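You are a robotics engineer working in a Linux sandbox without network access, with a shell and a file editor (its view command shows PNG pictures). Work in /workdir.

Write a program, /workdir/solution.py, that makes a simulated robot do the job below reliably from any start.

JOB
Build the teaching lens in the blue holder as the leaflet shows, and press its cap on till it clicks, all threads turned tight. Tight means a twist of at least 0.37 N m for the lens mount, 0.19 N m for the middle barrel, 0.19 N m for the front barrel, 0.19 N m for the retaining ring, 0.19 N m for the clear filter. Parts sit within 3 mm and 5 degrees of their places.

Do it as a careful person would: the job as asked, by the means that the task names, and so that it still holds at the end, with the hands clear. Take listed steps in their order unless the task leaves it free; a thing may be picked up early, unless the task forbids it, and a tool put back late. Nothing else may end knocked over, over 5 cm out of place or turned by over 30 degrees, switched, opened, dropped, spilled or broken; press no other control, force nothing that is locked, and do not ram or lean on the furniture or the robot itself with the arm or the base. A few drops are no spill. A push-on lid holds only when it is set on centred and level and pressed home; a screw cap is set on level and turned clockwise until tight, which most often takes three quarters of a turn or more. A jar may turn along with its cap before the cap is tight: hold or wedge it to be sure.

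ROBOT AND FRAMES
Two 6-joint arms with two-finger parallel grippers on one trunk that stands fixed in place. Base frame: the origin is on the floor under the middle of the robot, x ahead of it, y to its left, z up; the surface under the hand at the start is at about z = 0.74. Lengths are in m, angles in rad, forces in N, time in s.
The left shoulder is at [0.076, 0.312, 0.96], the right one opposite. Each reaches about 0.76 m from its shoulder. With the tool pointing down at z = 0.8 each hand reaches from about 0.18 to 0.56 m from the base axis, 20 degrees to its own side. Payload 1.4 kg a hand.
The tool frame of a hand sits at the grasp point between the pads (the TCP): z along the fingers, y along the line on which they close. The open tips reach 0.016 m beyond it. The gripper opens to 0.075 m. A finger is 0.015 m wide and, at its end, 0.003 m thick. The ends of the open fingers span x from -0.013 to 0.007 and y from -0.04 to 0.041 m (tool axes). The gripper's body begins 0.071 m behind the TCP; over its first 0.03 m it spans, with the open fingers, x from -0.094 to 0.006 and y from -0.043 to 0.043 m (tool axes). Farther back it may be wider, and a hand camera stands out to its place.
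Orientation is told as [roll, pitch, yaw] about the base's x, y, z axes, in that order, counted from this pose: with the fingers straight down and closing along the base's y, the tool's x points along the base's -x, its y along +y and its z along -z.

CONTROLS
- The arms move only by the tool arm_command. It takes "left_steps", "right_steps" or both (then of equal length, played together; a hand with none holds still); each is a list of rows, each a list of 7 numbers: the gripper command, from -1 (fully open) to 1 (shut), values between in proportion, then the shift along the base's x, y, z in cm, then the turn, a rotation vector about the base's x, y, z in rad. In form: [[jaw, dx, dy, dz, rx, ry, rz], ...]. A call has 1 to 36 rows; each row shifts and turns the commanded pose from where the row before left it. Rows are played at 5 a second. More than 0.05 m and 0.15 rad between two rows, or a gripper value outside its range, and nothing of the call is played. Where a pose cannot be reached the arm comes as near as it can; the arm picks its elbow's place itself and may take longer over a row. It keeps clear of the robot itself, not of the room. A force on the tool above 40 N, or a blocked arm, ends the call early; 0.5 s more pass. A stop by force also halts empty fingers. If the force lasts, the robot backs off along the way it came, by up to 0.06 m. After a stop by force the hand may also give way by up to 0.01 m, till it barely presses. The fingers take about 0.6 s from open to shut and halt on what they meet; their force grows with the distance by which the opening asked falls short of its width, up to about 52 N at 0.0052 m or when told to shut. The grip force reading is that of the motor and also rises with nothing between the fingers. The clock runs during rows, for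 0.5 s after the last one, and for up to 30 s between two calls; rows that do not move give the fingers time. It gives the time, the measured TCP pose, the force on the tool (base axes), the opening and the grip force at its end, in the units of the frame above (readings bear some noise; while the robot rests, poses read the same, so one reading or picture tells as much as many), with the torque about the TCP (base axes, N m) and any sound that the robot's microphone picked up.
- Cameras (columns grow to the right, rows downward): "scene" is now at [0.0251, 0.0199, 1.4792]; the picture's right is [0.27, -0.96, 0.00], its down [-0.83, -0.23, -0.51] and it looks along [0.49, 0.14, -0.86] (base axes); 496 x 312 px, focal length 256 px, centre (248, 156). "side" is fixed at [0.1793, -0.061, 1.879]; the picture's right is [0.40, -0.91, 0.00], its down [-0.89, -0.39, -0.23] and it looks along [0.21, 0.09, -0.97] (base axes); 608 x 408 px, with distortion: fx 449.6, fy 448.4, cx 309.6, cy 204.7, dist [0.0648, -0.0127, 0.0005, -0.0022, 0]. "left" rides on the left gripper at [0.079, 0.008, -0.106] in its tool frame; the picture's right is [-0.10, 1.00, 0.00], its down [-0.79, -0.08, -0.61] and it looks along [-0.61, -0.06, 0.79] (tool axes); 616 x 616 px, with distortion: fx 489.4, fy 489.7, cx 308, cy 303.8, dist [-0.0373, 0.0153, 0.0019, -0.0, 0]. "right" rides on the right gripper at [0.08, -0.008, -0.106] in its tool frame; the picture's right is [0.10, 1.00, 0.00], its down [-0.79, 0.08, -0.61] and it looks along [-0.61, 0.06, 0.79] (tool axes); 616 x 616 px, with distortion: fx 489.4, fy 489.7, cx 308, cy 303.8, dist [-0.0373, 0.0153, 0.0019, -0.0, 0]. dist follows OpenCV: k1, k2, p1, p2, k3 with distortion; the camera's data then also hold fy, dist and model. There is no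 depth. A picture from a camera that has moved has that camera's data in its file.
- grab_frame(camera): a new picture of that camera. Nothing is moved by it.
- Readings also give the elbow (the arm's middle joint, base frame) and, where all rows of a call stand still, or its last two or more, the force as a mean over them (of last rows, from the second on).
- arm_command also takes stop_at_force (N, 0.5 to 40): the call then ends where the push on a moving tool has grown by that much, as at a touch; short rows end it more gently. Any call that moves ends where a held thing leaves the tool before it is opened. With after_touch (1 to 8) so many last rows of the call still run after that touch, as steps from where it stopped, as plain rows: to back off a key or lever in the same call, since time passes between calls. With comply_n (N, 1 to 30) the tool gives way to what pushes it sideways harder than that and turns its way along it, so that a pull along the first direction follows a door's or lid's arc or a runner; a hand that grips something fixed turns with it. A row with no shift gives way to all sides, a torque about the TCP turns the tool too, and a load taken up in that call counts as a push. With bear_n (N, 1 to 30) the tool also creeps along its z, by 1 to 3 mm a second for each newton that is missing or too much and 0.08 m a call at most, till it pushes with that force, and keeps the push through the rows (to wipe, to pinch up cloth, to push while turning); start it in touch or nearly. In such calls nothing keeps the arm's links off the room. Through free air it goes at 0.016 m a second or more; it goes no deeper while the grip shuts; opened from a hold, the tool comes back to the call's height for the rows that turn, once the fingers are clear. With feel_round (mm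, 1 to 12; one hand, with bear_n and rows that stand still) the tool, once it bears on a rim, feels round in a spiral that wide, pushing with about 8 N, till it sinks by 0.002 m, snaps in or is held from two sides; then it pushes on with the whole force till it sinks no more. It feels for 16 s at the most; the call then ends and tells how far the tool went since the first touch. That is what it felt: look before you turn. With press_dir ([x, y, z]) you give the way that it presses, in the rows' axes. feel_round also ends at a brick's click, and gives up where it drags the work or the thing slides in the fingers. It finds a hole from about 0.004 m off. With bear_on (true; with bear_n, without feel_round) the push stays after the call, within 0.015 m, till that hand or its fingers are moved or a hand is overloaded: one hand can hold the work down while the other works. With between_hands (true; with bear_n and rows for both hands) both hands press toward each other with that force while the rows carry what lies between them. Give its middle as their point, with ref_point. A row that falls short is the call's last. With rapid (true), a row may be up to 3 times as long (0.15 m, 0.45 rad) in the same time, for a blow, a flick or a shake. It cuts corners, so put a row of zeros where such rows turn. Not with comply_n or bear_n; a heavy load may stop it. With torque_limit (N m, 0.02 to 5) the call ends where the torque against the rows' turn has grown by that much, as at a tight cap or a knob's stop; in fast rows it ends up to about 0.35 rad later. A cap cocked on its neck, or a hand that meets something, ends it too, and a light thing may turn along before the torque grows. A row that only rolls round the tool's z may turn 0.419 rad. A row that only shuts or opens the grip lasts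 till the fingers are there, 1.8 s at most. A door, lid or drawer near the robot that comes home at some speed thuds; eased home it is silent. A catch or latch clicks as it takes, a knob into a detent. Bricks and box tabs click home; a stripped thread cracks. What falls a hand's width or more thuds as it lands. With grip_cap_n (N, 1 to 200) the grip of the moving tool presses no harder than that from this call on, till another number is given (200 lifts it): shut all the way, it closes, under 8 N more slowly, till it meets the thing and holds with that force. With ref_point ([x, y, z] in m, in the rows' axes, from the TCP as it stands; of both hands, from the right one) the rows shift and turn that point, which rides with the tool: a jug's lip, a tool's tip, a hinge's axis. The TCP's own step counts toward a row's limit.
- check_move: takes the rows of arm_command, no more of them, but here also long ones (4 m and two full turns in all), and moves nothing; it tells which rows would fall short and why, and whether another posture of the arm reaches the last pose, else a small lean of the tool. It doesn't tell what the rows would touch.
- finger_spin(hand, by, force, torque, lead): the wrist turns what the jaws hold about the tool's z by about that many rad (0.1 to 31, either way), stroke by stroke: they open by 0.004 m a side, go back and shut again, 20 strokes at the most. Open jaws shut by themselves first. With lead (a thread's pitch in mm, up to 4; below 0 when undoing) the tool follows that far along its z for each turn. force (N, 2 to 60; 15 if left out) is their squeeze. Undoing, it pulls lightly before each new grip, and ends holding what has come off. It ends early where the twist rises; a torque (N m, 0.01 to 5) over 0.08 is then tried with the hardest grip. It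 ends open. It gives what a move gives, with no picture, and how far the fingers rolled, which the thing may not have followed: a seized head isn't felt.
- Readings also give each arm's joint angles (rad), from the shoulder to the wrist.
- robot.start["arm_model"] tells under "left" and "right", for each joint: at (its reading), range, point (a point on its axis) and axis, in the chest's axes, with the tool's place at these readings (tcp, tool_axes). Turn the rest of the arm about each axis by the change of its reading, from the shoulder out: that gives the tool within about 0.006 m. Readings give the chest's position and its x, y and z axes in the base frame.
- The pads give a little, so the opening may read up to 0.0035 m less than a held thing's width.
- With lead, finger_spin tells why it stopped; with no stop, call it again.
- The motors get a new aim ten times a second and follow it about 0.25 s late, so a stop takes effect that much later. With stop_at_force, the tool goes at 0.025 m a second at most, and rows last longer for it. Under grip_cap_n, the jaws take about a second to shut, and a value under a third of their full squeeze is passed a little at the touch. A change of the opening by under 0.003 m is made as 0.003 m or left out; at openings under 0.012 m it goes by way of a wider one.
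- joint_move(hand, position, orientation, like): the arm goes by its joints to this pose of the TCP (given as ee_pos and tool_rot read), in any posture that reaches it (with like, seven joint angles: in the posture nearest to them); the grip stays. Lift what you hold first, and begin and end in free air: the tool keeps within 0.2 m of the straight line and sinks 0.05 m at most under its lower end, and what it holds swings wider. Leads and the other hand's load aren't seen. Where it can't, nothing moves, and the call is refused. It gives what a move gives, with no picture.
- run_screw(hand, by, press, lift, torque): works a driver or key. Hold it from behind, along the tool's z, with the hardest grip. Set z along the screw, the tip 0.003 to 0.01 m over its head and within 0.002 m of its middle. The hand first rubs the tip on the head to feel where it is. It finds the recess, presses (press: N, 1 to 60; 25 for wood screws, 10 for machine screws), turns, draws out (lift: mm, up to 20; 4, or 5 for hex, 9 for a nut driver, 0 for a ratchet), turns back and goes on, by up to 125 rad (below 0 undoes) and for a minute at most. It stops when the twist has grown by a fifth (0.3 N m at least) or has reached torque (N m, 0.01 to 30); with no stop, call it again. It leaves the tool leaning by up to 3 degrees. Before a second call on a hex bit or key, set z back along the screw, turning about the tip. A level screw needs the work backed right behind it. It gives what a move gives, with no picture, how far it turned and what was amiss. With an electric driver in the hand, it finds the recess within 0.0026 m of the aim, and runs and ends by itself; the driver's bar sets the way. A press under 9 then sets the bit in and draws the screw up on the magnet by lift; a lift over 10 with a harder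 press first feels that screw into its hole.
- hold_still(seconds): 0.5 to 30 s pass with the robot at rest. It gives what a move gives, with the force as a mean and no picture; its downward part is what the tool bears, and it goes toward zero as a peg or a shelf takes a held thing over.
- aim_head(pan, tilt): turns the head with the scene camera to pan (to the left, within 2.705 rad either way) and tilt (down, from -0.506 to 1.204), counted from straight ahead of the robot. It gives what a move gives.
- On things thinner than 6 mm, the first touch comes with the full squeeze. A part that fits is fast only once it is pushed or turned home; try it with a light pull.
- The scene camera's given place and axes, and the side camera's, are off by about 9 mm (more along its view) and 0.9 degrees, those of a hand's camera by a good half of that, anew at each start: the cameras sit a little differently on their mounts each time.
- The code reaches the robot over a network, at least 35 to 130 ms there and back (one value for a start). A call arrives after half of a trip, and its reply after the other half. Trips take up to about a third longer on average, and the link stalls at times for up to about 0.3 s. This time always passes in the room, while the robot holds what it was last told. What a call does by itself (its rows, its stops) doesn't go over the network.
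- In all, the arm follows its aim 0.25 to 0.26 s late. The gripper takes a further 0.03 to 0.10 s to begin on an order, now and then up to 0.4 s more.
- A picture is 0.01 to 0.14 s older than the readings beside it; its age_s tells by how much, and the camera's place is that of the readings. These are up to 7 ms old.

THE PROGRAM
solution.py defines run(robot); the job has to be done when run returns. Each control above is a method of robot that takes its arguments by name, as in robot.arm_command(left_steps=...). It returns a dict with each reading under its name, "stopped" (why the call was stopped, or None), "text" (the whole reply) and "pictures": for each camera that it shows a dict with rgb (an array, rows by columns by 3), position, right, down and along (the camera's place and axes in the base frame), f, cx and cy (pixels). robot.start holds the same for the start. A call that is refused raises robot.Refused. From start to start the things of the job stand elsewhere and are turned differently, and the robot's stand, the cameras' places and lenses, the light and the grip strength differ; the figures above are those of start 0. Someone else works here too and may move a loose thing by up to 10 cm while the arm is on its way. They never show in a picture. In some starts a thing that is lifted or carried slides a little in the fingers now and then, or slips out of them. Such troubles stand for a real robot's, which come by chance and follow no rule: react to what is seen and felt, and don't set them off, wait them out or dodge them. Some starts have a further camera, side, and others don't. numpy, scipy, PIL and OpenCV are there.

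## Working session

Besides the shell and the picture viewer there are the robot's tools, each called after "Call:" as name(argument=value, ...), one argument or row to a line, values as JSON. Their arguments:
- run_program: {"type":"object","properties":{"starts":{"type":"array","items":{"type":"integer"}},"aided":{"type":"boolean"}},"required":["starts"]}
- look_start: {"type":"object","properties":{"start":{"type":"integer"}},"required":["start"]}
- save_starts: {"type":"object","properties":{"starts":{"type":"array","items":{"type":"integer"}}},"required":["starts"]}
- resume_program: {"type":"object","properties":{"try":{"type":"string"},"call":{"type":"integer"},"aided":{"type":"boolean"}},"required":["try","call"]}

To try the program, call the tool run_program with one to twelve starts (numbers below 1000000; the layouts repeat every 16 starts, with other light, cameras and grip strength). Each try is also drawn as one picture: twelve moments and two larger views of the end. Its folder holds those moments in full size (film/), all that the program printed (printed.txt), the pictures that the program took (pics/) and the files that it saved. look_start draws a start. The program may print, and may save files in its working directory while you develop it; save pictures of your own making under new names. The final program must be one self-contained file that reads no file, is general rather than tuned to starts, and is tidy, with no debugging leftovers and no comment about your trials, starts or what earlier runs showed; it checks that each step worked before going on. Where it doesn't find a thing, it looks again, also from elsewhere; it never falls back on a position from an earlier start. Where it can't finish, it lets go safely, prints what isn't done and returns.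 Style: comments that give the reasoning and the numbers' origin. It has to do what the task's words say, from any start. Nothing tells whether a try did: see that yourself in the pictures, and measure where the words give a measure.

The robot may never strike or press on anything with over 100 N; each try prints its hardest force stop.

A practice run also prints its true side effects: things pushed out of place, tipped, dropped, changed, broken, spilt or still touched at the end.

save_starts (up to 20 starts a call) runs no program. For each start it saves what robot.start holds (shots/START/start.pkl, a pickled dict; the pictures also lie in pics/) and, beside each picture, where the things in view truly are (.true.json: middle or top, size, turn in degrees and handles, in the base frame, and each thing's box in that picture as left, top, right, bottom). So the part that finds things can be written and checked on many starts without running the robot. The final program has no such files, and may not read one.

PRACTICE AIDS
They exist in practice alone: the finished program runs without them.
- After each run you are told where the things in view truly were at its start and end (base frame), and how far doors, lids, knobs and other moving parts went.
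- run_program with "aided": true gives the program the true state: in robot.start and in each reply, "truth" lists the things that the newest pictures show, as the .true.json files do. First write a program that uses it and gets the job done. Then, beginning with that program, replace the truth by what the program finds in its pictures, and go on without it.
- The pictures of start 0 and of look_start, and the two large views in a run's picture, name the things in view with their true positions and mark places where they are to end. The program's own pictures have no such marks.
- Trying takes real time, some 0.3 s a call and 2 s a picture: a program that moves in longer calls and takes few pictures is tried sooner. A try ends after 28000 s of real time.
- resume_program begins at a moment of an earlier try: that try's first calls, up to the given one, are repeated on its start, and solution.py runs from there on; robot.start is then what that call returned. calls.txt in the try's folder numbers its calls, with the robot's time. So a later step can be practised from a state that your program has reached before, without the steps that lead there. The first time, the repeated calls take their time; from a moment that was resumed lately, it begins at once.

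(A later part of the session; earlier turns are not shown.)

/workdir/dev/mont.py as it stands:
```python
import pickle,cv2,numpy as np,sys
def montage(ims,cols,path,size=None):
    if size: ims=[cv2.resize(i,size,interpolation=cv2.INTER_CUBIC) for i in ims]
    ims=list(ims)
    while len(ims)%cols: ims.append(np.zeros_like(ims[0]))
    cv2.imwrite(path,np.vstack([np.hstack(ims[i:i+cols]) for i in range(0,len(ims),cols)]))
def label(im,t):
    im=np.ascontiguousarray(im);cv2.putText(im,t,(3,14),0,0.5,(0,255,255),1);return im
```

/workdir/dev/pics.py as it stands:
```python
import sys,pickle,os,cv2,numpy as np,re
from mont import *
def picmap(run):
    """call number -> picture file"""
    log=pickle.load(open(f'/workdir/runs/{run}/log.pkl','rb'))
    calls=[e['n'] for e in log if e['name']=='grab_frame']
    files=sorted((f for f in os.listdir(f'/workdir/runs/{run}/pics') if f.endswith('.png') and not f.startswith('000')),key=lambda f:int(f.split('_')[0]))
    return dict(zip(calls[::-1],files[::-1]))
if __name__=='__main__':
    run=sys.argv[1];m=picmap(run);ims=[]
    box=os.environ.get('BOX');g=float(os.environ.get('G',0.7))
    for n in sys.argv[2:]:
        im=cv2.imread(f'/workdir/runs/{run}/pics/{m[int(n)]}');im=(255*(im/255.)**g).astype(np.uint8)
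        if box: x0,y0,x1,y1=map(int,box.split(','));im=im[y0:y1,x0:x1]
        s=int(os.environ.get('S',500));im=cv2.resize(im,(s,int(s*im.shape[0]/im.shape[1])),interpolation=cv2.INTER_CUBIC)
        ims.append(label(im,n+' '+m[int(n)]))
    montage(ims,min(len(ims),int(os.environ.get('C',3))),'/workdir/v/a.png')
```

```bash
cd /workdir; sed -n 95,215p runs/046_start164/say.txt | cut -c1-200
```

```text
#91 t=143 l rows 24 p [0.5504 0.051  0.8149] yaw -0.46 F [-4.07, 2.15, 0.04] T [-0.03, -0.01, 0.02] op 0.069 0.0   
#93 picture left
#94 t=153 l rows 3 p [0.5457 0.0562 0.8104] yaw -0.46 F [2.79, -1.39, -0.19] T [-0.02, -0.04, 0.03] op 0.069 0.1   
#95 t=154 l rows 5 p [0.5492 0.0548 0.7677] yaw -0.46 F [0.1, -1.2, 0.4] T [0.0, -0.05, 0.01] op 0.069 0.1   
#97 picture left
#98 t=156 l rows 2 p [0.5481 0.0545 0.7632] yaw -0.46 F [0.3, -0.3, 0.1] T [0.01, 0.04, 0.02] op 0.069 0.0   
#99 t=158 l rows 2 p [0.5478 0.0574 0.7593] yaw -0.46 F [-1.2, 0.1, 0.0] T [0.01, 0.01, 0.03] op 0.069 0.1   
#100 t=158 l rows 2 p [0.5484 0.0571 0.7599] yaw -0.46 F [-1.0, 0.7, -1.0] T [-0.02, 0.02, 0.03] op 0.069 0.0   
#101 t=159 l rows 2 p [0.5493 0.0566 0.7609] yaw -0.46 F [-2.3, 1.4, 1.1] T [0.0, -0.02, 0.0] op 0.069 0.1   
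#102 t=160 l rows 1 p [0.5494 0.0568 0.7609] yaw -0.46 F [-0.85, 0.14, 0.15] T [-0.03, -0.01, 0.02] op 0.0554 14.7   
#103 t=162 l rows 4 p [0.5461 0.0585 0.8105] yaw -0.46 F [-0.6, 0.2, -0.6] T [0.01, 0.0, 0.01] op 0.0554 15.0   
#105 picture left
  load clear filter ('score 0.69', 1, [-0.1, 1.0, 0.0], [-0.4, -0.2, 0.1])
#106 t=167 l rows 12 p [0.4383 0.0227 0.8191] yaw -0.64 F [-1.04, 0.68, 0.18] T [-0.03, 0.03, -0.01] op 0.0554 14.9   
#108 picture left
  load clear filter ('score 0.69', 1, [0.1, 0.0, -0.1], [0.0, 0.1, -0.0])
#109 t=172 l rows 5 p [0.4383 0.0213 0.7727] yaw -0.64 F [-0.5, -0.2, 0.3] T [0.01, -0.02, -0.02] op 0.0554 14.8   
    foot [ 0.8  0.3 12.2]
#110 t=173 l rows 2 p [0.4387 0.0209 0.7699] yaw -0.64 F [-0.1, 0.0, 0.9] T [0.01, 0.03, 0.03] op 0.0554 14.9   
    foot [ 1.2 -0.3  8.9]
#111 t=174 l rows 2 p [0.4371 0.0222 0.7662] yaw -0.64 F [-1.3, -0.7, 0.3] T [-0.02, 0.0, -0.02] op 0.0554 14.6   
    foot [-0.3  0.6  5.7]
#112 t=175 l rows 2 p [0.4366 0.0221 0.7616] yaw -0.64 F [-1.4, 0.4, -0.3] T [-0.02, 0.03, -0.01] op 0.0554 14.7   
    foot [-0.9  0.5  1.7]
#113 t=176 l rows 2 p [0.4378 0.0218 0.7598] yaw -0.64 F [-0.1, 0.3, 0.5] T [0.06, 0.02, -0.02] op 0.0554 15.0   
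    foot [ 0.2 -0.1 -0.4]
#114 t=177 l rows 2 p [0.438  0.0217 0.7598] yaw -0.64 F [-0.6, 1.3, 3.1] T [0.07, -0.01, 0.04] op 0.0554 14.6   
    foot [ 0.4  0.  -0.6]
#115 t=178 l rows 2 p [0.4378 0.0218 0.7598] yaw -0.64 F [-1.1, 0.6, 2.8] T [0.06, -0.04, 0.03] op 0.0554 14.7   
    foot [ 0.1 -0.  -0.8]
#116 t=179 l rows 2 p [0.4382 0.0218 0.7596] yaw -0.64 F [0.3, 1.0, 5.7] T [-0.07, 0.07, -0.01] op 0.0554 14.7   
    foot [ 0.  -0.1 -0.9]
#117 t=180 l rows 2 p [0.4376 0.021  0.7596] yaw -0.64 F [-1.6, 1.7, 4.5] T [-0.09, 0.01, -0.06] op 0.0554 14.8   
    foot [-0.2 -0.1 -1.5]
#118 t=181 l rows 2 p [0.4381 0.022  0.7601] yaw -0.64 F [-1.9, 0.2, 0.8] T [-0.01, 0.04, -0.01] op 0.0554 15.0   
#119 t=182 l rows 1 p [0.4378 0.0222 0.7592] yaw -0.64 F [0.31, -0.08, 0.35] T [0.0, -0.02, -0.01] op 0.0683 0.0   
#120 t=183 l rows 4 p [0.4369 0.0219 0.8117] yaw -0.64 F [-0.2, 0.0, -0.6] T [0.02, -0.01, 0.0] op 0.0683 0.0   
#122 picture left
fetch lens mount [0.4277 0.4472 0.74  ] [0.   0.38 0.42]
#123 t=190 l rows 20 p [0.4386 0.4444 0.815 ] yaw 0.38 F [0.16, -0.21, 0.64] T [-0.03, 0.0, 0.02] op 0.0593 0.0   
#125 picture left
#126 t=200 l rows 3 p [0.4247 0.4459 0.8267] yaw 0.38 F [1.35, 0.17, -0.35] T [-0.03, -0.01, 0.0] op 0.0593 0.1   
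#127 t=202 l rows 6 p [0.4253 0.4471 0.7754] yaw 0.38 F [0.4, 0.3, 0.4] T [-0.01, 0.01, 0.0] op 0.0593 0.0   
#129 picture left
#130 t=204 l rows 2 p [0.4248 0.4465 0.7701] yaw 0.38 F [-0.4, -1.3, 0.3] T [0.0, 0.01, 0.04] op 0.0593 0.1   
#131 t=205 l rows 2 p [0.4253 0.4463 0.7699] yaw 0.38 F [1.0, 0.2, -0.3] T [0.02, -0.01, 0.05] op 0.0593 0.1   
#132 t=206 l rows 2 p [0.4244 0.446  0.769 ] yaw 0.38 F [0.7, 0.6, 0.3] T [0.02, 0.03, 0.0] op 0.0593 0.2   
#133 t=207 l rows 1 p [0.4244 0.4459 0.7686] yaw 0.38 F [-0.34, -0.56, 0.44] T [-0.01, 0.02, 0.0] op 0.0456 16.2   
#134 t=208 l rows 4 p [0.4221 0.4467 0.8215] yaw 0.38 F [0.7, -0.6, -0.2] T [0.01, -0.04, 0.05] op 0.0441 0.2  stopped in row 4 (left hand): the held thing left the tool; the commanded pose is now the
TROUBLE stopped in row 4 (left hand): the held thing left the tool; the commanded pose is now the measured one [('lens mount', array([0.4262, 0.4477, 0.7936]))]
#135 t=210 l rows 4 p [0.4207 0.4454 0.8307] yaw 0.38 F [-0.27, 0.08, -0.75] T [0.01, -0.03, -0.01] op 0.0441 0.0   
#136 t=210 l rows 1 p [0.4207 0.4454 0.8307] yaw 0.38 F [-0.07, 0.11, -0.21] T [-0.02, -0.02, 0.0] op 0.0441 0.0   
#138 picture left
  load lens mount ('score 0.15', 10, [-11.5, -0.2, 3.5], [0.3, 13.6, -0.2])
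  TRUTH lens mount [0.386, 0.528, 0.757] foot [0.74, 0.774] yaw -154.0 tilt 180
#139 t=214 l rows 1 p [0.4211 0.4456 0.8307] yaw 0.38 F [-1.5, -0.6, -1.2] T [-0.01, -0.02, -0.01] op 0.0441 0.0   
#140 t=214 l rows 1 p [0.4211 0.4456 0.8307] yaw 0.38 F [-0.07, -0.05, 0.47] T [0.02, 0.0, 0.01] op 0.0749 0.0   
#141 t=215 r rows 1 p [ 0.2426 -0.5203  0.9568] yaw -0.60 F [0.2, -0.2, -0.7] T [0.02, 0.03, 0.0] op 0.0749 0.1   
#142 t=216 r rows 1 p [ 0.2426 -0.5203  0.9568] yaw -0.60 F [-0.1, 0.19, -0.06] T [0.03, 0.04, 0.0] op 0.0749 0.0   
search lens mount [0.4262 0.4477 0.74  ] False
#143 t=218 l rows 7 p [0.4194 0.4319 0.8821] yaw 0.88 F [-0.78, -0.44, 0.0] T [-0.01, 0.04, 0.01] op 0.0749 0.1   
#145 picture left
#146 t=224 l rows 7 p [0.4157 0.4417 0.9115] yaw 0.39 F [-2.43, -0.79, -0.4] T [0.02, 0.02, 0.02] op 0.0749 0.0   
#148 picture left
  fallen? [('0.82', [0.386, 0.526, 0.773])]
#149 t=234 l rows 10 p [0.3906 0.5129 0.861 ] yaw 1.30 F [1.58, 1.32, 0.14] T [0.01, -0.01, -0.03] op 0.0749 0.0   
#151 picture left
#152 t=238 l rows 8 p [0.3806 0.5147 0.8587] yaw 0.61 F [-0.07, 0.01, -0.35] T [0.04, 0.0, 0.01] op 0.0749 0.0   
#154 picture left
#155 t=242 l rows 8 p [0.3749 0.5203 0.8592] yaw -0.09 F [-0.18, -0.18, -0.07] T [0.0, 0.01, 0.01] op 0.0749 0.0   
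#157 picture left
  examine lens mount [0.386  0.5258 0.7564] [-62, 691, -60, -92, -107, -126, -117, -111, -152, -163, -150, -120, -148, -145, -142, -132, -134, -150, -161, -183, -129, -153, -167, -154, -142, -118]
  best 1 [0.77, 0.86, 0.86] [0.3855 0.5262 0.7741] [ 0.0027  0.0018 -1.    ]
  TRUTH lens mount [0.386, 0.528, 0.757] foot [0.74, 0.774] yaw -154.0 tilt 180
set right lens mount left [2.11 0.32 2.  ] (array([0.3654, 0.5089, 0.74  ]), np.float64(-0.6000000000000005))
#158 t=249 l rows 21 p [0.3873 0.5231 0.8356] yaw 2.11 F [-1.12, -0.1, -0.02] T [-0.02, -0.05, 0.03] op 0.0671 0.1   
#160 picture left
  locate lens mount ('0.74', array([ 1.2, -1.2, -0.4]), array([ 0., -0., -1.]))
  TRUTH lens mount [0.386, 0.528, 0.757] foot [0.74, 0.774] yaw -154.0 tilt 180
#161 t=251 l rows 2 p [0.3905 0.521  0.8339] yaw 2.11 F [-1.2, 0.2, -0.4] T [0.01, -0.01, -0.04] op 0.0671 0.1   
#162 t=252 l rows 2 p [0.3888 0.5213 0.8332] yaw 2.11 F [-0.3, -0.7, 0.1] T [-0.03, -0.02, 0.0] op 0.0671 0.1   
#163 t=254 l rows 6 p [0.389  0.5216 0.7806] yaw 2.11 F [-0.7, -0.3, -0.4] T [-0.03, 0.0, 0.03] op 0.0671 0.1   
#165 picture left
  locate lens mount ('0.75', array([-0.1,  0.9, -0.3]), array([ 0., -0., -1.]))
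  TRUTH lens mount [0.386, 0.528, 0.757] foot [0.74, 0.774] yaw -154.0 tilt 180
#166 t=256 l rows 2 p [0.3899 0.5226 0.7759] yaw 2.11 F [-0.3, -0.8, 0.3] T [0.03, 0.0, 0.03] op 0.0671 0.2   
#167 t=257 l rows 2 p [0.388  0.5214 0.7745] yaw 2.11 F [0.3, 0.1, 0.7] T [0.01, 0.01, 0.04] op 0.0671 0.1   
#168 t=258 l rows 2 p [0.3877 0.5221 0.7748] yaw 2.11 F [-0.6, 0.4, 0.8] T [-0.03, -0.03, 0.01] op 0.0671 0.0   
#169 t=259 l rows 2 p [0.389  0.5229 0.775 ] yaw 2.11 F [-0.2, -0.2, 0.2] T [0.0, -0.02, 0.0] op 0.0671 0.1   
#170 t=260 l rows 1 p [0.3886 0.5232 0.7746] yaw 2.11 F [-0.35, -0.39, -0.04] T [0.02, -0.02, 0.02] op 0.0534 7.7   
#171 t=261 l rows 4 p [0.3839 0.5232 0.8281] yaw 2.11 F [0.5, 0.5, -1.3] T [-0.01, 0.0, 0.02] op 0.0534 7.3   
#172 t=267 l rows 25 p [0.3612 0.5097 0.8326] yaw -0.60 F [-1.39, -1.54, -0.81] T [-0.01, 0.02, 0.02] op 0.0534 7.4   
#173 t=268 l rows 6 p [0.3618 0.5111 0.7802] yaw -0.60 F [0.7, -0.4, 0.0] T [-0.02, -0.01, 0.01] op 0.0534 7.2   
#174 t=270 l rows 3 p [0.3606 0.5104 0.7747] yaw -0.60 F [-0.47, -0.5, 3.04] T [0.08, -0.05, -0.01] op 0.0534 7.3   
#175 t=271 l rows 1 p [0.3604 0.5093 0.7739] yaw -0.60 F [0.11, -0.24, 0.56] T [0.02, 0.01, -0.03] op 0.0667 0.0   
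#176 t=273 l rows 9 p [0.3603 0.5132 0.7785] yaw -0.60 F [-0.1, -0.5, 0.2] T [0.02, 0.04, -0.01] op 0.0667 0.2   
#178 picture left
  locate lens mount ('0.80', array([-2.4, -1.6,  0.4]), array([ 0.,  0., -1.]))
  TRUTH lens mount [0.363, 0.509, 0.757] foot [0.74, 0.774] yaw 51.0 tilt 179
#179 t=275 l rows 2 p [0.3586 0.5115 0.7753] yaw -0.60 F [0.3, 0.4, 0.8] T [0.01, 0.02, 0.03] op 0.0667 0.0   
#180 t=276 l rows 2 p [0.357  0.5113 0.7743] yaw -0.60 F [0.0, 0.2, 0.7] T [0.02, 0.02, 0.03] op 0.0667 0.0   
#181 t=277 l rows 2 p [0.3574 0.5118 0.7743] yaw -0.60 F [0.2, -0.3, 0.9] T [-0.01, -0.01, -0.01] op 0.0667 0.1   
#182 t=278 l rows 2 p [0.357  0.5107 0.7735] yaw -0.60 F [-0.7, 0.7, 0.2] T [0.02, 0.04, -0.01] op 0.0667 0.0   
#183 t=280 l rows 1 p [0.3568 0.5108 0.7736] yaw -0.60 F [-0.2, 0.17, 0.3] T [0.02, 0.0, 0.02] op 0.0534 10.0   
#184 t=285 l rows 22 p [0.3791 0.4964 0.7801] yaw -0.60 F [-1.9, -0.2, -0.7] T [-0.04, -0.01, 0.04] op 0.0534 10.7   
#185 t=286 l rows 2 p [0.38   0.4964 0.7759] yaw -0.59 F [1.0, -0.1, -1.2] T [0.0, 0.02, 0.0] op 0.0534 10.7   
#186 t=287 l rows 2 p [0.38   0.4964 0.7759] yaw -0.59 F [-0.4, 0.12, -0.62] T [-0.03, -0.01, 0.01] op 0.0534 10.8   
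#187 t=288 l rows 2 p [0.3816 0.499  0.7787] yaw -0.60 F [-0.8, 0.0, 0.0] T [0.01, 0.0, 0.04] op 0.0534 9.9   
#188 t=288 l rows 2 p [0.3781 0.4988 0.7767] yaw -0.60 F [0.9, 0.5, -1.2] T [-0.02, 0.0, 0.04] op 0.0534 10.6   
#189 t=290 l rows 3 p [0.3808 0.4991 0.7735] yaw -0.60 F [-1.87, -0.54, 1.28] T [-0.02, 0.02, 0.03] op 0.0534 10.2   
#190 t=291 l rows 1 p [0.3814 0.4985 0.7731] yaw -0.60 F [-1.51, 0.25, 0.59] T [0.01, -0.01, -0.02] op 0.0675 0.0   
#191 t=295 l rows 21 p [0.3582 0.5188 0.7796] yaw -0.60 F [-0.3, -0.7, 0.1] T [-0.02, 0.03, -0.03] op 0.0675 0.1   
#193 picture left
  MISS aperture ring ('score 0.44 share 1.00', [5.8, 5.3, -1.1])
  locate lens mount ('0.33', array([-1.7, 16.5, -0.3]), array([-0.83,  0.51, -0.22]))
  TRUTH lens mount [0.363, 0.527, 0.765] foot [0.724, 0.806] yaw 69.0 tilt 112
#194 t=297 l rows 1 p [0.3585 0.5185 0.7799] yaw -0.60 F [0.34, -0.03, 0.93] T [0.0, 0.06, 0.02] op 0.0675 0.8   
#195 t=298 l rows 3 p [0.3585 0.5167 0.8158] yaw -0.60 F [-0.1, 0.5, 0.3] T [0.02, -0.04, 0.02] op 0.0675 0.0   
TROUBLE the lens mount does not lie as expected []
#196 t=299 l rows 1 p [0.3588 0.5159 0.8147] yaw -0.60 F [-0.8, 0.2, 0.6] T [-0.01, 0.0, 0.0] op 0.0675 0.1   
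#197 t=300 l rows 1 p [0.359  0.5162 0.8147] yaw -0.60 F [0.38, 0.64, 0.23] T [-0.03, -0.01, -0.03] op 0.0749 0.0   
```

```bash
cd /workdir; sed -n 818,896p runs/046_start161/say.txt | cut -c1-200; cat src/c_vision.py | sed -n 200,377p
```

```text
    held [ -0.4   0.  111.5]
  TRUTH front barrel [0.52, 0.24, 0.874] foot [0.851, 0.896] yaw -18.0 tilt 0
== CHECKPOINT 608 hover front barrel
    foot [ -0.4   0.  111.5]
#609 t=870 l rows 2 p [0.5149 0.2412 0.879 ] yaw 0.47 F [0.1, -0.5, -0.3] T [0.03, -0.02, 0.0] op 0.0575 56.4   
    foot [ -1.2   1.2 104.4]
#610 t=871 l rows 2 p [0.5164 0.2401 0.8735] yaw 0.47 F [1.6, -0.7, -1.1] T [0.03, 0.03, 0.03] op 0.0575 56.2   
    foot [ 0.4  0.7 98.5]
#611 t=872 l rows 2 p [0.5164 0.2397 0.8674] yaw 0.47 F [1.1, 0.3, -0.6] T [0.04, 0.01, 0.04] op 0.0575 56.8   
    foot [ 0.1 -0.1 92.8]
#612 t=873 l rows 2 p [0.5161 0.2401 0.8614] yaw 0.47 F [0.3, -0.3, -1.1] T [0.01, 0.02, 0.02] op 0.0575 56.3   
    foot [-0.  -0.2 86.6]
#613 t=874 l rows 2 p [0.516  0.2398 0.857 ] yaw 0.47 F [0.8, -0.8, 2.0] T [0.24, 0.14, 0.03] op 0.0575 56.4   
    foot [ 0.2 -0.3 82.7]
#614 t=875 l rows 2 p [0.5159 0.2399 0.857 ] yaw 0.47 F [0.1, -0.4, 4.5] T [0.16, 0.22, 0.04] op 0.0575 55.9   
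    foot [ 0.3 -0.  82.4]
#615 t=876 l rows 2 p [0.5163 0.2405 0.8577] yaw 0.47 F [3.6, -1.9, 4.0] T [0.16, 0.28, 0.01] op 0.0575 56.0   
    foot [ 0.1  0.6 83. ]
#616 t=877 l rows 2 p [0.5158 0.24   0.8572] yaw 0.47 F [-0.3, 0.0, 3.2] T [0.09, 0.2, 0.03] op 0.0575 56.2   
    foot [-0.  -0.4 82.5]
#617 t=878 l rows 2 p [0.516  0.2399 0.8569] yaw 0.47 F [0.4, 0.7, 4.8] T [0.11, 0.18, -0.03] op 0.0575 56.9   
    foot [-0.1 -0.5 82.4]
    INJECT seated front barrel
TROUBLE put in [('front barrel', array([0.5191, 0.241 , 0.8224]))]
#618 t=879 l rows 4 p [0.5161 0.2396 0.8598] yaw 0.47 F [0.75, 0.01, -4.19] T [0.02, -0.04, -0.02] op 0.0575 56.2   
#619 t=880 l rows 2 p [0.5155 0.2397 0.8588] yaw 0.47 F [2.5, -0.2, -0.1] T [0.04, 0.02, 0.0] op 0.0575 56.7   
#620 t=881 l rows 1 p [0.5155 0.2397 0.8588] yaw 0.47 F [1.09, -0.43, -0.12] T [-0.01, -0.03, 0.02] op 0.0705 0.1   
#621 t=882 l rows 1 p [0.5155 0.2397 0.8588] yaw 0.47 F [-0.5, 0.02, -0.17] T [-0.03, -0.01, 0.0] op 0.0749 0.0   
#622 t=883 l rows 4 p [0.5141 0.2398 0.8982] yaw 0.47 F [-0.1, 0.2, -0.3] T [0.02, 0.0, -0.02] op 0.0749 0.0   
#625 picture left
  MISS holder ('score 0.36 share 0.54', [-0.3, 0.1, -0.1])
  TRUTH front barrel [0.52, 0.24, 0.845] foot [0.823, 0.867] yaw -18.0 tilt 0
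  on lens front barrel score 0.72 z 82.9 aside 0.1 lean 0.4 depth -0.6 [ 0.   0.  82.9]
#626 t=887 l rows 2 p [0.515  0.2396 0.9007] yaw 0.37 F [1.6, -0.4, -0.2] T [-0.04, 0.03, 0.0] op 0.0749 0.0   
#628 picture left
  MISS holder ('score 0.31 share 0.53', [0.4, -0.7, 3.7])
  TRUTH front barrel [0.52, 0.24, 0.845] foot [0.823, 0.867] yaw -18.0 tilt 0
  on lens front barrel score 0.70 z 83.1 aside 1.0 lean 0.3 depth -0.1 [ 0.   0.  83.1]
#629 t=891 l rows 10 p [0.517  0.2432 0.9035] yaw -0.63 F [-1.8, 0.9, 0.4] T [0.01, 0.0, 0.0] op 0.0749 0.0   
#631 picture left
  MISS holder ('score 0.29 share 0.50', [0.5, -1.2, 3.4])
  TRUTH front barrel [0.52, 0.24, 0.845] foot [0.823, 0.867] yaw -18.0 tilt 0
  on lens front barrel score 0.68 z 82.6 aside 0.1 lean 0.4 depth -1.1 [ 0.   0.  82.6]
#632 t=893 r rows 1 p [ 0.244  -0.5202  0.96  ] yaw -0.59 F [1.0, -0.1, -0.1] T [-0.02, 0.04, 0.02] op 0.0749 0.0   
#633 t=894 r rows 1 p [ 0.244  -0.5202  0.96  ] yaw -0.59 F [0.18, 0.16, 0.07] T [-0.06, -0.01, 0.02] op 0.0749 0.1   
#634 t=896 l rows 6 p [0.5153 0.2428 0.902 ] yaw -0.13 F [0.7, 0.8, -0.1] T [-0.05, -0.03, 0.0] op 0.071 0.0   
#635 t=898 l rows 5 p [0.5164 0.2427 0.8649] yaw -0.13 F [1.1, -0.4, 0.6] T [-0.02, 0.03, -0.01] op 0.071 0.1   
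#636 t=899 l rows 2 p [0.5159 0.2428 0.8618] yaw -0.13 F [0.2, 0.2, -0.1] T [0.02, 0.04, 0.0] op 0.071 0.1   
#637 t=900 l rows 2 p [0.5158 0.2425 0.8588] yaw -0.12 F [-0.9, 0.2, 0.9] T [0.0, 0.01, 0.0] op 0.071 0.0   
#638 t=901 l rows 1 p [0.515  0.2413 0.8582] yaw -0.13 F [0.12, -0.13, 0.3] T [-0.03, 0.0, 0.0] op 0.0569 5.6   
TROUBLE no free way for the left hand to [0.516 0.239 0.896] [('front barrel', array([0.5192, 0.2415, 0.8226]))]
#639 t=903 l rows 4 p [0.513  0.2421 0.8619] yaw -0.13 F [-0.35, 0.12, -2.25] T [-0.02, -0.05, -0.02] op 0.0569 5.0   
#640 t=904 l rows 2 p [0.5133 0.2411 0.8609] yaw -0.13 F [-0.7, -0.7, -1.7] T [-0.03, 0.0, 0.02] op 0.0569 4.8   
#641 t=905 l rows 1 p [0.5133 0.2411 0.8609] yaw -0.13 F [-0.03, -0.05, -0.15] T [-0.02, -0.03, -0.02] op 0.071 0.1   
#642 t=906 l rows 1 p [0.5133 0.2411 0.8609] yaw -0.13 F [-1.03, 0.25, -0.3] T [-0.03, -0.02, 0.01] op 0.0749 0.2   
#643 t=907 l rows 4 p [0.5126 0.2412 0.8983] yaw -0.13 F [0.2, -0.5, -1.5] T [0.01, 0.0, 0.01] op 0.0749 0.1   
#645 picture left
  MISS holder ('score 0.33 share 0.58', [-0.1, -0.4, 0.2])
  TRUTH front barrel [0.52, 0.24, 0.845] foot [0.823, 0.867] yaw -19.0 tilt 0
  on lens front barrel score 0.70 z 83.3 aside 0.2 lean 0.4 depth -0.1 [ 0.   0.  83.3]
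#646 t=910 l rows 6 p [0.5155 0.241  0.9036] yaw 0.37 F [2.3, -0.7, 0.4] T [-0.03, 0.05, -0.02] op 0.0749 0.1   
#649 picture left
  MISS holder ('score 0.33 share 0.53', [-0.3, -0.6, 0.2])
  TRUTH front barrel [0.52, 0.24, 0.845] foot [0.823, 0.867] yaw -19.0 tilt 0
  on lens front barrel score 0.71 z 83.0 aside 0.5 lean 0.4 depth -0.3 [ 0.  0. 83.]
#650 t=916 l rows 10 p [0.5141 0.244  0.9019] yaw -0.63 F [-0.5, 0.0, 0.2] T [-0.01, -0.02, 0.03] op 0.0749 0.0   
#652 picture left
  MISS holder ('score 0.29 share 0.55', [-0.2, -1.0, 0.9])
  TRUTH front barrel [0.52, 0.24, 0.845] foot [0.823, 0.867] yaw -19.0 tilt 0
  on lens front barrel score 0.67 z 82.6 aside 0.4 lean 0.4 depth -0.9 [ 0.   0.  82.6]
#653 t=918 r rows 1 p [ 0.244  -0.5202  0.96  ] yaw -0.59 F [-0.03, 0.24, -0.06] T [0.02, 0.01, -0.02] op 0.0749 0.0   
#654 t=919 r rows 1 p [ 0.244  -0.5202  0.96  ] yaw -0.59 F [0.22, 0.03, -0.04] T [0.02, 0.02, 0.0] op 0.0749 0.0   
#655 t=920 l rows 6 p [0.5161 0.2431 0.9004] yaw -0.13 F [0.4, 0.6, -0.5] T [-0.05, 0.0, 0.04] op 0.071 0.1   
#656 t=922 l rows 5 p [0.5139 0.2429 0.8648] yaw -0.13 F [0.4, -0.9, 0.6] T [0.0, 0.04, 0.0] op 0.071 0.1   
#657 t=923 l rows 2 p [0.5144 0.2428 0.8609] yaw -0.13 F [0.1, 0.5, 0.1] T [0.03, 0.0, -0.01] op 0.071 0.0   
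#658 t=924 l rows 2 p [0.5156 0.2426 0.86  ] yaw -0.13 F [-0.5, 0.1, 0.7] T [-0.01, 0.01, 0.02] op 0.071 0.2   
#659 t=925 l rows 1 p [0.5153 0.2424 0.8591] yaw -0.12 F [-1.09, 0.26, 0.27] T [0.03, -0.01, -0.01] op 0.0569 5.4   
TROUBLE no free way for the left hand to [0.515 0.24  0.896] [('front barrel', array([0.5192, 0.2415, 0.8226]))]
#660 t=927 l rows 4 p [0.5133 0.2423 0.8628] yaw -0.12 F [0.34, 0.23, -2.02] T [-0.01, -0.02, 0.0] op 0.0569 5.8   
    for pixels in (centre + (outline - centre) * 0.93, centre + (outline - centre) * 1.25, middle):
        columns, rows = pixels[view.shows(pixels)].round().astype(int).T
        if len(rows) < 5:
            return np.full(4, 9.0)
        samples.append(view.smooth[rows, columns] + 8)
    wall, around, middle = samples
    table = np.median(around[around[:, 1] >= np.median(around[:, 1])], 0)
    red, green, blue = np.log(np.median(wall, 0) / table)
    return np.array([green, red - green, green - blue, math.log(np.median(middle[:, 1]) / table[1])])


def has_colour(part, view, foot, axis, fallen=False):
    """Metal and glass mirror their surroundings, so brightness counts for less than hue. From straight
    above, a bare rim mirrors the lamp and outshines the table."""
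    colour = np.minimum(tone(part.shape, view, foot, axis), [-0.2, 9, 9, 9])
    return norm(np.nan_to_num(colour - part.colour) * [1, 1.8, 2.2, 0 if fallen else 0.6]) < 0.85


def in_work_area(place):
    return WORK_X[0] < place[0] < WORK_X[1] and WORK_Y[0] < place[1] < WORK_Y[1]


def middle_height(shape, axis):
    """How high above the table the middle of a shape lies that rests with this axis."""
    radii, heights = shape.rings[:, 1:2] * MM, shape.rings[:, 2:] * MM - shape.height / 2
    return float(np.max(radii * norm(axis[:2]) - heights * axis[2]))


def resting(shape, place, axis):
    """The foot of a shape that rests on the table with its middle over this place."""
    return np.r_[place[:2], TABLE + middle_height(shape, axis)] - axis * shape.height / 2


def resting_axes(shape, yaw=0.0):
    """The ways a shape can rest: upright, upside down, and on its side in steps of 15 degrees. A flange
    makes it slope, by the angle that brings its middle lowest."""
    slopes = [rot([0, slope, 0]) @ heading(0) for slope in np.arange(0, 0.27, 0.02)]
    side = min(slopes, key=lambda axis: middle_height(shape, axis))
    return [UP, -UP] + [turn(yaw + k * math.pi / 12) @ side for k in range(24)]


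def leeway(axis):
    """By how much the true axis may differ from one of the resting axes."""
    return 0.03 if abs(axis[2]) > 0.7 else 0.15


def on_table(view, camera, pixel, shape, axis):
    """The foot (camera frame) of a resting shape whose middle shows at the pixel; None if that lies
    outside the work area or too far off to tell parts apart."""
    eye, axes = camera
    ray = axes @ view.rays(pixel)[0]
    if ray[2] > -0.1:
        return None
    foot = ray * (TABLE + middle_height(shape, axis) - eye[2]) / ray[2] - axis * shape.height / 2
    return foot @ axes if norm(foot) < 0.45 and in_work_area(eye + foot) else None


def identify(parts, view, camera, pixel, fallen):
    """Which of these parts stands (or has fallen) within about 3 cm of a pixel: (part, fit) or None."""
    found = []
    for part in parts:
        shape, guesses = part.whole if fallen else part.shape, []
        for attitude in resting_axes(shape)[1:] if fallen else [UP]:
            foot, axis = on_table(view, camera, pixel, shape, attitude), attitude @ camera[1]
            if foot is None:
                continue
            X, pixels, normals, _, _ = edge_points(shape, view, foot, axis, 6)
            if len(X) < 10:
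                continue
            score, shift = view.best_shift(pixels, normals, int(0.036 * view.f[0] / norm(foot)))
            foot = on_table(view, camera, pixel + shift, shape, attitude)
            if score > 0.25 and foot is not None:
                guesses.append(((score - 0.15) * len(X), foot, axis, leeway(attitude)))
        for _, foot, axis, lean in sorted(guesses, key=lambda guess: -guess[0])[:3]:
            if has_colour(part, view, foot, axis, fallen):
                fit = find(shape, view, foot, axis, 6, 0.0, lean)
                if fit is not None and fit.score > 0.42 and has_colour(part, view, fit.foot, fit.axis, fallen):
                    found.append((part, fit))
    return max(found, key=lambda pair: pair[1].evidence, default=None)


def sightings(parts, view, camera, fallen=False):
    """Tries these parts wherever the unblocked part of a picture is rich in edges. Yields (part, fit)
    for each that shows nearly whole, or half of which fits beyond doubt."""
    parts, tried = list(parts), np.zeros_like(view.blocked)
    edges = np.linalg.norm(view.directions, axis=2)
    while parts:
        busy = cv2.GaussianBlur(cv2.resize(edges * (view.blocked == 0), None, fx=0.25, fy=0.25,
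                                           interpolation=cv2.INTER_AREA), (0, 0), 3) * (tried[::4, ::4] == 0)
        _, peak, _, (column, row) = cv2.minMaxLoc(busy)
        if peak < 0.22:
            return
        pixel = np.array([4 * column + 2, 4 * row + 2])
        found = identify(parts, view, camera, pixel, fallen)
        if found is None:
            cv2.circle(tried, tuple(pixel.tolist()), 30, 1, -1)
            continue
        part, fit = found
        view.block(hull_points(part.shape, fit.foot, fit.axis), 4)
        if fit.share > (0.5 if fit.score > 0.7 else 0.85):
            if not fallen:
                parts.remove(part)
            yield found


# The hand cameras' nominal mounts in the tool frame, and a finger's outline (mm; y from its pad) as
# those cameras show it.
MOUNT = {side: (np.array([0.0796, 0.0078 * s, -0.1063]), Rotation.from_matrix(
    np.array([[-0.0976 * s, 0.9952, 0], [-0.7868, -0.077 * s, -0.6124], [-0.6095, -0.06 * s, 0.7906]]).T
).as_matrix()) for side, s in SIDES.items()}
FINGER = np.array([[7.55, 19.97, -47.0], [6.73, 6.86, -13.48], [6.03, 2.42, 14.89],
                   [4.76, 0, 15.16], [-7.93, 0, 14.57], [-34.57, 0, -24.0]]) * MM
FINGER_EDGES = [(0, 1, 14), (1, 2, 8), (2, 3, 2), (3, 4, 5), (4, 5, 22)]  # corners, points on the edge
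FINGER_HULLS = [np.array(hull) * MM for hull in (
    [(6, 2.5, 15), (5, 0, 15.2), (-8, 0, 14.6), (-8, 2.5, 14.6), (6.7, 7, -13.5), (6.7, 0, -13.5), (-27.5, 0, -13.5)],
    [(6.7, 7, -13.5), (6.7, 0, -13.5), (-27.5, 0, -13.5), (8, 26, -60), (8, 0, -60), (-60, 0, -60)])]
WIDE_OPEN = 0.075
MOUNT_SPREAD = np.array([0.005] * 3 + [0.006] * 3)  # m, rad: "a good half" of 9 mm and 0.9 degrees


def mount_with(side, error):
    place, axes = MOUNT[side]
    return place + error[:3], rot(error[3:]) @ axes


def measure_mount(side, views):
    """The camera's true place on its gripper, from the outline of the open fingers. Returns the
    mount's error and its covariance."""
    points, tangents = [], []
    for mirror in ([1, 1, 1], [1, -1, 1]):
        for a, b, n in FINGER_EDGES:
            t = np.linspace(0.1, 0.9, n)[:, None]
            points.append((FINGER[a] * (1 - t) + FINGER[b] * t + [0, WIDE_OPEN / 2, 0]) * mirror)
            tangents.append(np.tile((FINGER[b] - FINGER[a]) / norm(FINGER[b] - FINGER[a]) * mirror, (n, 1)))
    points, tangents = np.vstack(points), np.vstack(tangents)

    def outline(view, error):
        place, axes = mount_with(side, error)
        X = (points - place) @ axes
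        pixels, normals, ok = view.trace(X, tangents @ axes)
        g = view.pixels_per_metre(X, normals) @ axes.T
        return pixels[ok], normals[ok], -np.column_stack([g, np.cross(points - place, g)])[ok]

    axes, guesses = MOUNT[side][1], []
    for view in views:
        view.blocked[:] = 0
        for depth in np.arange(-0.02, 0.021, 0.005):
            error = np.r_[axes[:, 2] * depth, 0, 0, 0]
            score, shift = view.best_shift(*outline(view, error)[:2], 60)
            error[:3] -= axes[:, :2] @ (shift / view.f) * 0.135  # the fingers' distance
            guesses.append((score, error))
    error = max(guesses, key=lambda guess: guess[0])[1]
    for reach in (8, 6, 4, 3, 2, 2, 2):
        found = []
        for view in views:
            pixels, normals, J = outline(view, error)
            found.append((J, *view.nearest_edges(pixels, normals, reach)))
        J, way, clarity = (np.concatenate(column) for column in zip(*found))
        step = np.zeros(6)
        for _ in range(4):
            weight = clarity / (1 + ((way - J @ step) / (0.4 * reach)) ** 2) ** 2 / len(views)
            information = (J.T * weight) @ J
            step = np.linalg.solve(information + np.diag(MOUNT_SPREAD ** -2),
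                                   J.T @ (weight * way) - error / MOUNT_SPREAD ** 2)
        error = error + step
    # Neighbouring edge points share their errors, so only a fifth of the information is counted.
    return error, np.linalg.inv(0.2 * information + np.diag(MOUNT_SPREAD ** -2))


def block_gripper(view, mount, opening):
    place, axes = mount
    for mirror in ([1, 1, 1], [1, -1, 1]):
        for hull in FINGER_HULLS:
            view.block(((hull + [0, opening / 2, 0]) * mirror - place) @ axes, 5)
    rail = np.array([[x, y, z] for y in (-0.08, 0.08) for x, z in ((0.008, -0.054), (0.008, -0.13))])
    view.block((rail - place) @ axes, 5)
```

```bash
cd /workdir; sed -n 215,262p runs/046_start164/say.txt | cut -c1-200; cd dev; S=400 C=3 python3 pics.py 046_start164 178 193 203 206 209 212
```

```text
#197 t=300 l rows 1 p [0.359  0.5162 0.8147] yaw -0.60 F [0.38, 0.64, 0.23] T [-0.03, -0.01, -0.03] op 0.0749 0.0   
#198 t=301 r rows 1 p [ 0.2427 -0.5203  0.9567] yaw -0.60 F [0.7, 0.7, 0.4] T [-0.04, 0.01, -0.02] op 0.0749 0.1   
#199 t=302 r rows 1 p [ 0.2427 -0.5203  0.9567] yaw -0.60 F [0.1, 0.03, 0.03] T [-0.01, 0.01, -0.01] op 0.0749 0.1   
search lens mount [0.3641 0.5144 0.74  ] False
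#200 t=306 l rows 21 p [0.3602 0.4983 0.8829] yaw 1.11 F [-0.72, -0.16, -0.05] T [0.04, -0.01, 0.01] op 0.0749 0.1   
#202 picture left
#203 t=312 l rows 7 p [0.3553 0.5056 0.9129] yaw 0.62 F [-1.88, -1.4, -0.18] T [-0.02, 0.03, -0.02] op 0.0749 0.0   
#205 picture left
  fallen? []
#206 t=323 l rows 6 p [0.315  0.5879 0.9108] yaw 0.85 F [-0.35, -0.42, 0.27] T [-0.02, 0.01, 0.04] op 0.0749 0.0   
#208 picture left
  fallen? []
#209 t=331 l rows 9 p [0.3083 0.3938 0.912 ] yaw 0.37 F [1.12, 0.19, -0.01] T [-0.01, 0.03, -0.01] op 0.0749 0.1   
#211 picture left
  NEW aperture ring 0.83 [0.545 0.362 0.74 ] was 0.91 ['aperture ring']
  fallen? []
#212 t=339 l rows 11 p [0.4357 0.5723 0.907 ] yaw 0.63 F [-0.1, -0.24, 0.12] T [0.0, 0.0, 0.01] op 0.0749 0.1   
#214 picture left
  fallen? []
#215 t=344 l rows 8 p [0.458  0.396  0.9105] yaw 0.24 F [-1.14, -0.42, -0.4] T [-0.01, 0.01, 0.03] op 0.0749 0.1   
#218 picture left
  fallen? []
#219 t=351 l rows 9 p [0.5398 0.5534 0.8868] yaw 0.49 F [-2.16, -1.28, -0.48] T [-0.01, 0.01, 0.0] op 0.0749 0.0   
#221 picture left
  fallen? []
#222 t=356 l rows 8 p [0.5593 0.3876 0.8996] yaw 0.17 F [-1.08, -0.42, -0.21] T [0.0, -0.02, 0.03] op 0.0749 0.1   
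#224 picture left
  NEW aperture ring 0.94 [0.544 0.362 0.741] was 0.90 ['aperture ring']
  fallen? []
#225 t=365 l rows 14 p [0.3093 0.2029 0.9108] yaw -0.37 F [1.58, -0.27, 0.32] T [0.0, 0.04, 0.0] op 0.0749 0.1   
#227 picture left
  MISS retaining ring ('score 0.03 share 1.00', [3.9, -5.4, -0.3])
  seen holder ('score 0.64 share 0.91', [-0.1, 0.5, 1.0])
  NEW large lens cell 0.87 [0.364 0.359 0.741] was 0.88 ['large lens cell']
  NEW retaining ring 0.75 [0.367 0.214 0.741] was 0.00 
  fallen? []
#228 t=373 l rows 10 p [0.4579 0.2002 0.9115] yaw -0.24 F [-1.56, 0.47, -0.43] T [0.0, 0.0, 0.0] op 0.0749 0.1   
#230 picture left
  seen holder ('score 0.67 share 1.00', [0.4, 0.2, 0.3])
  MISS clear filter ('score 0.37 share 0.64', [3.2, -0.9, 0.4])
  fallen? []
#231 t=383 l rows 6 p [0.5577 0.2085 0.9038] yaw -0.18 F [-4.22, 0.93, -0.91] T [-0.01, 0.01, 0.03] op 0.0749 0.0   
#233 picture left
  fallen? []
#234 t=396 l rows 13 p [0.3126 0.0289 0.9124] yaw -0.82 F [-1.56, 1.38, -0.69] T [0.02, -0.01, 0.0] op 0.0749 0.0   
#236 picture left
  fallen? []
#237 t=402 l rows 8 p [0.4425 0.033  0.9089] yaw -0.61 F [0.81, -0.59, 0.04] T [0.03, 0.02, -0.05] op 0.0749 0.1   Traceback (most recent call last):
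  File "/workdir/dev/pics.py", line 13, in <module>
    im=cv2.imread(f'/workdir/runs/{run}/pics/{m[int(n)]}');im=(255*(im/255.)**g).astype(np.uint8)
                                              ~^^^^^^^^
KeyError: 203
```

```bash
cd /workdir/dev; S=400 C=3 python3 pics.py 046_start164 178 193 202 205 208 214
```

```text
(no output)
```

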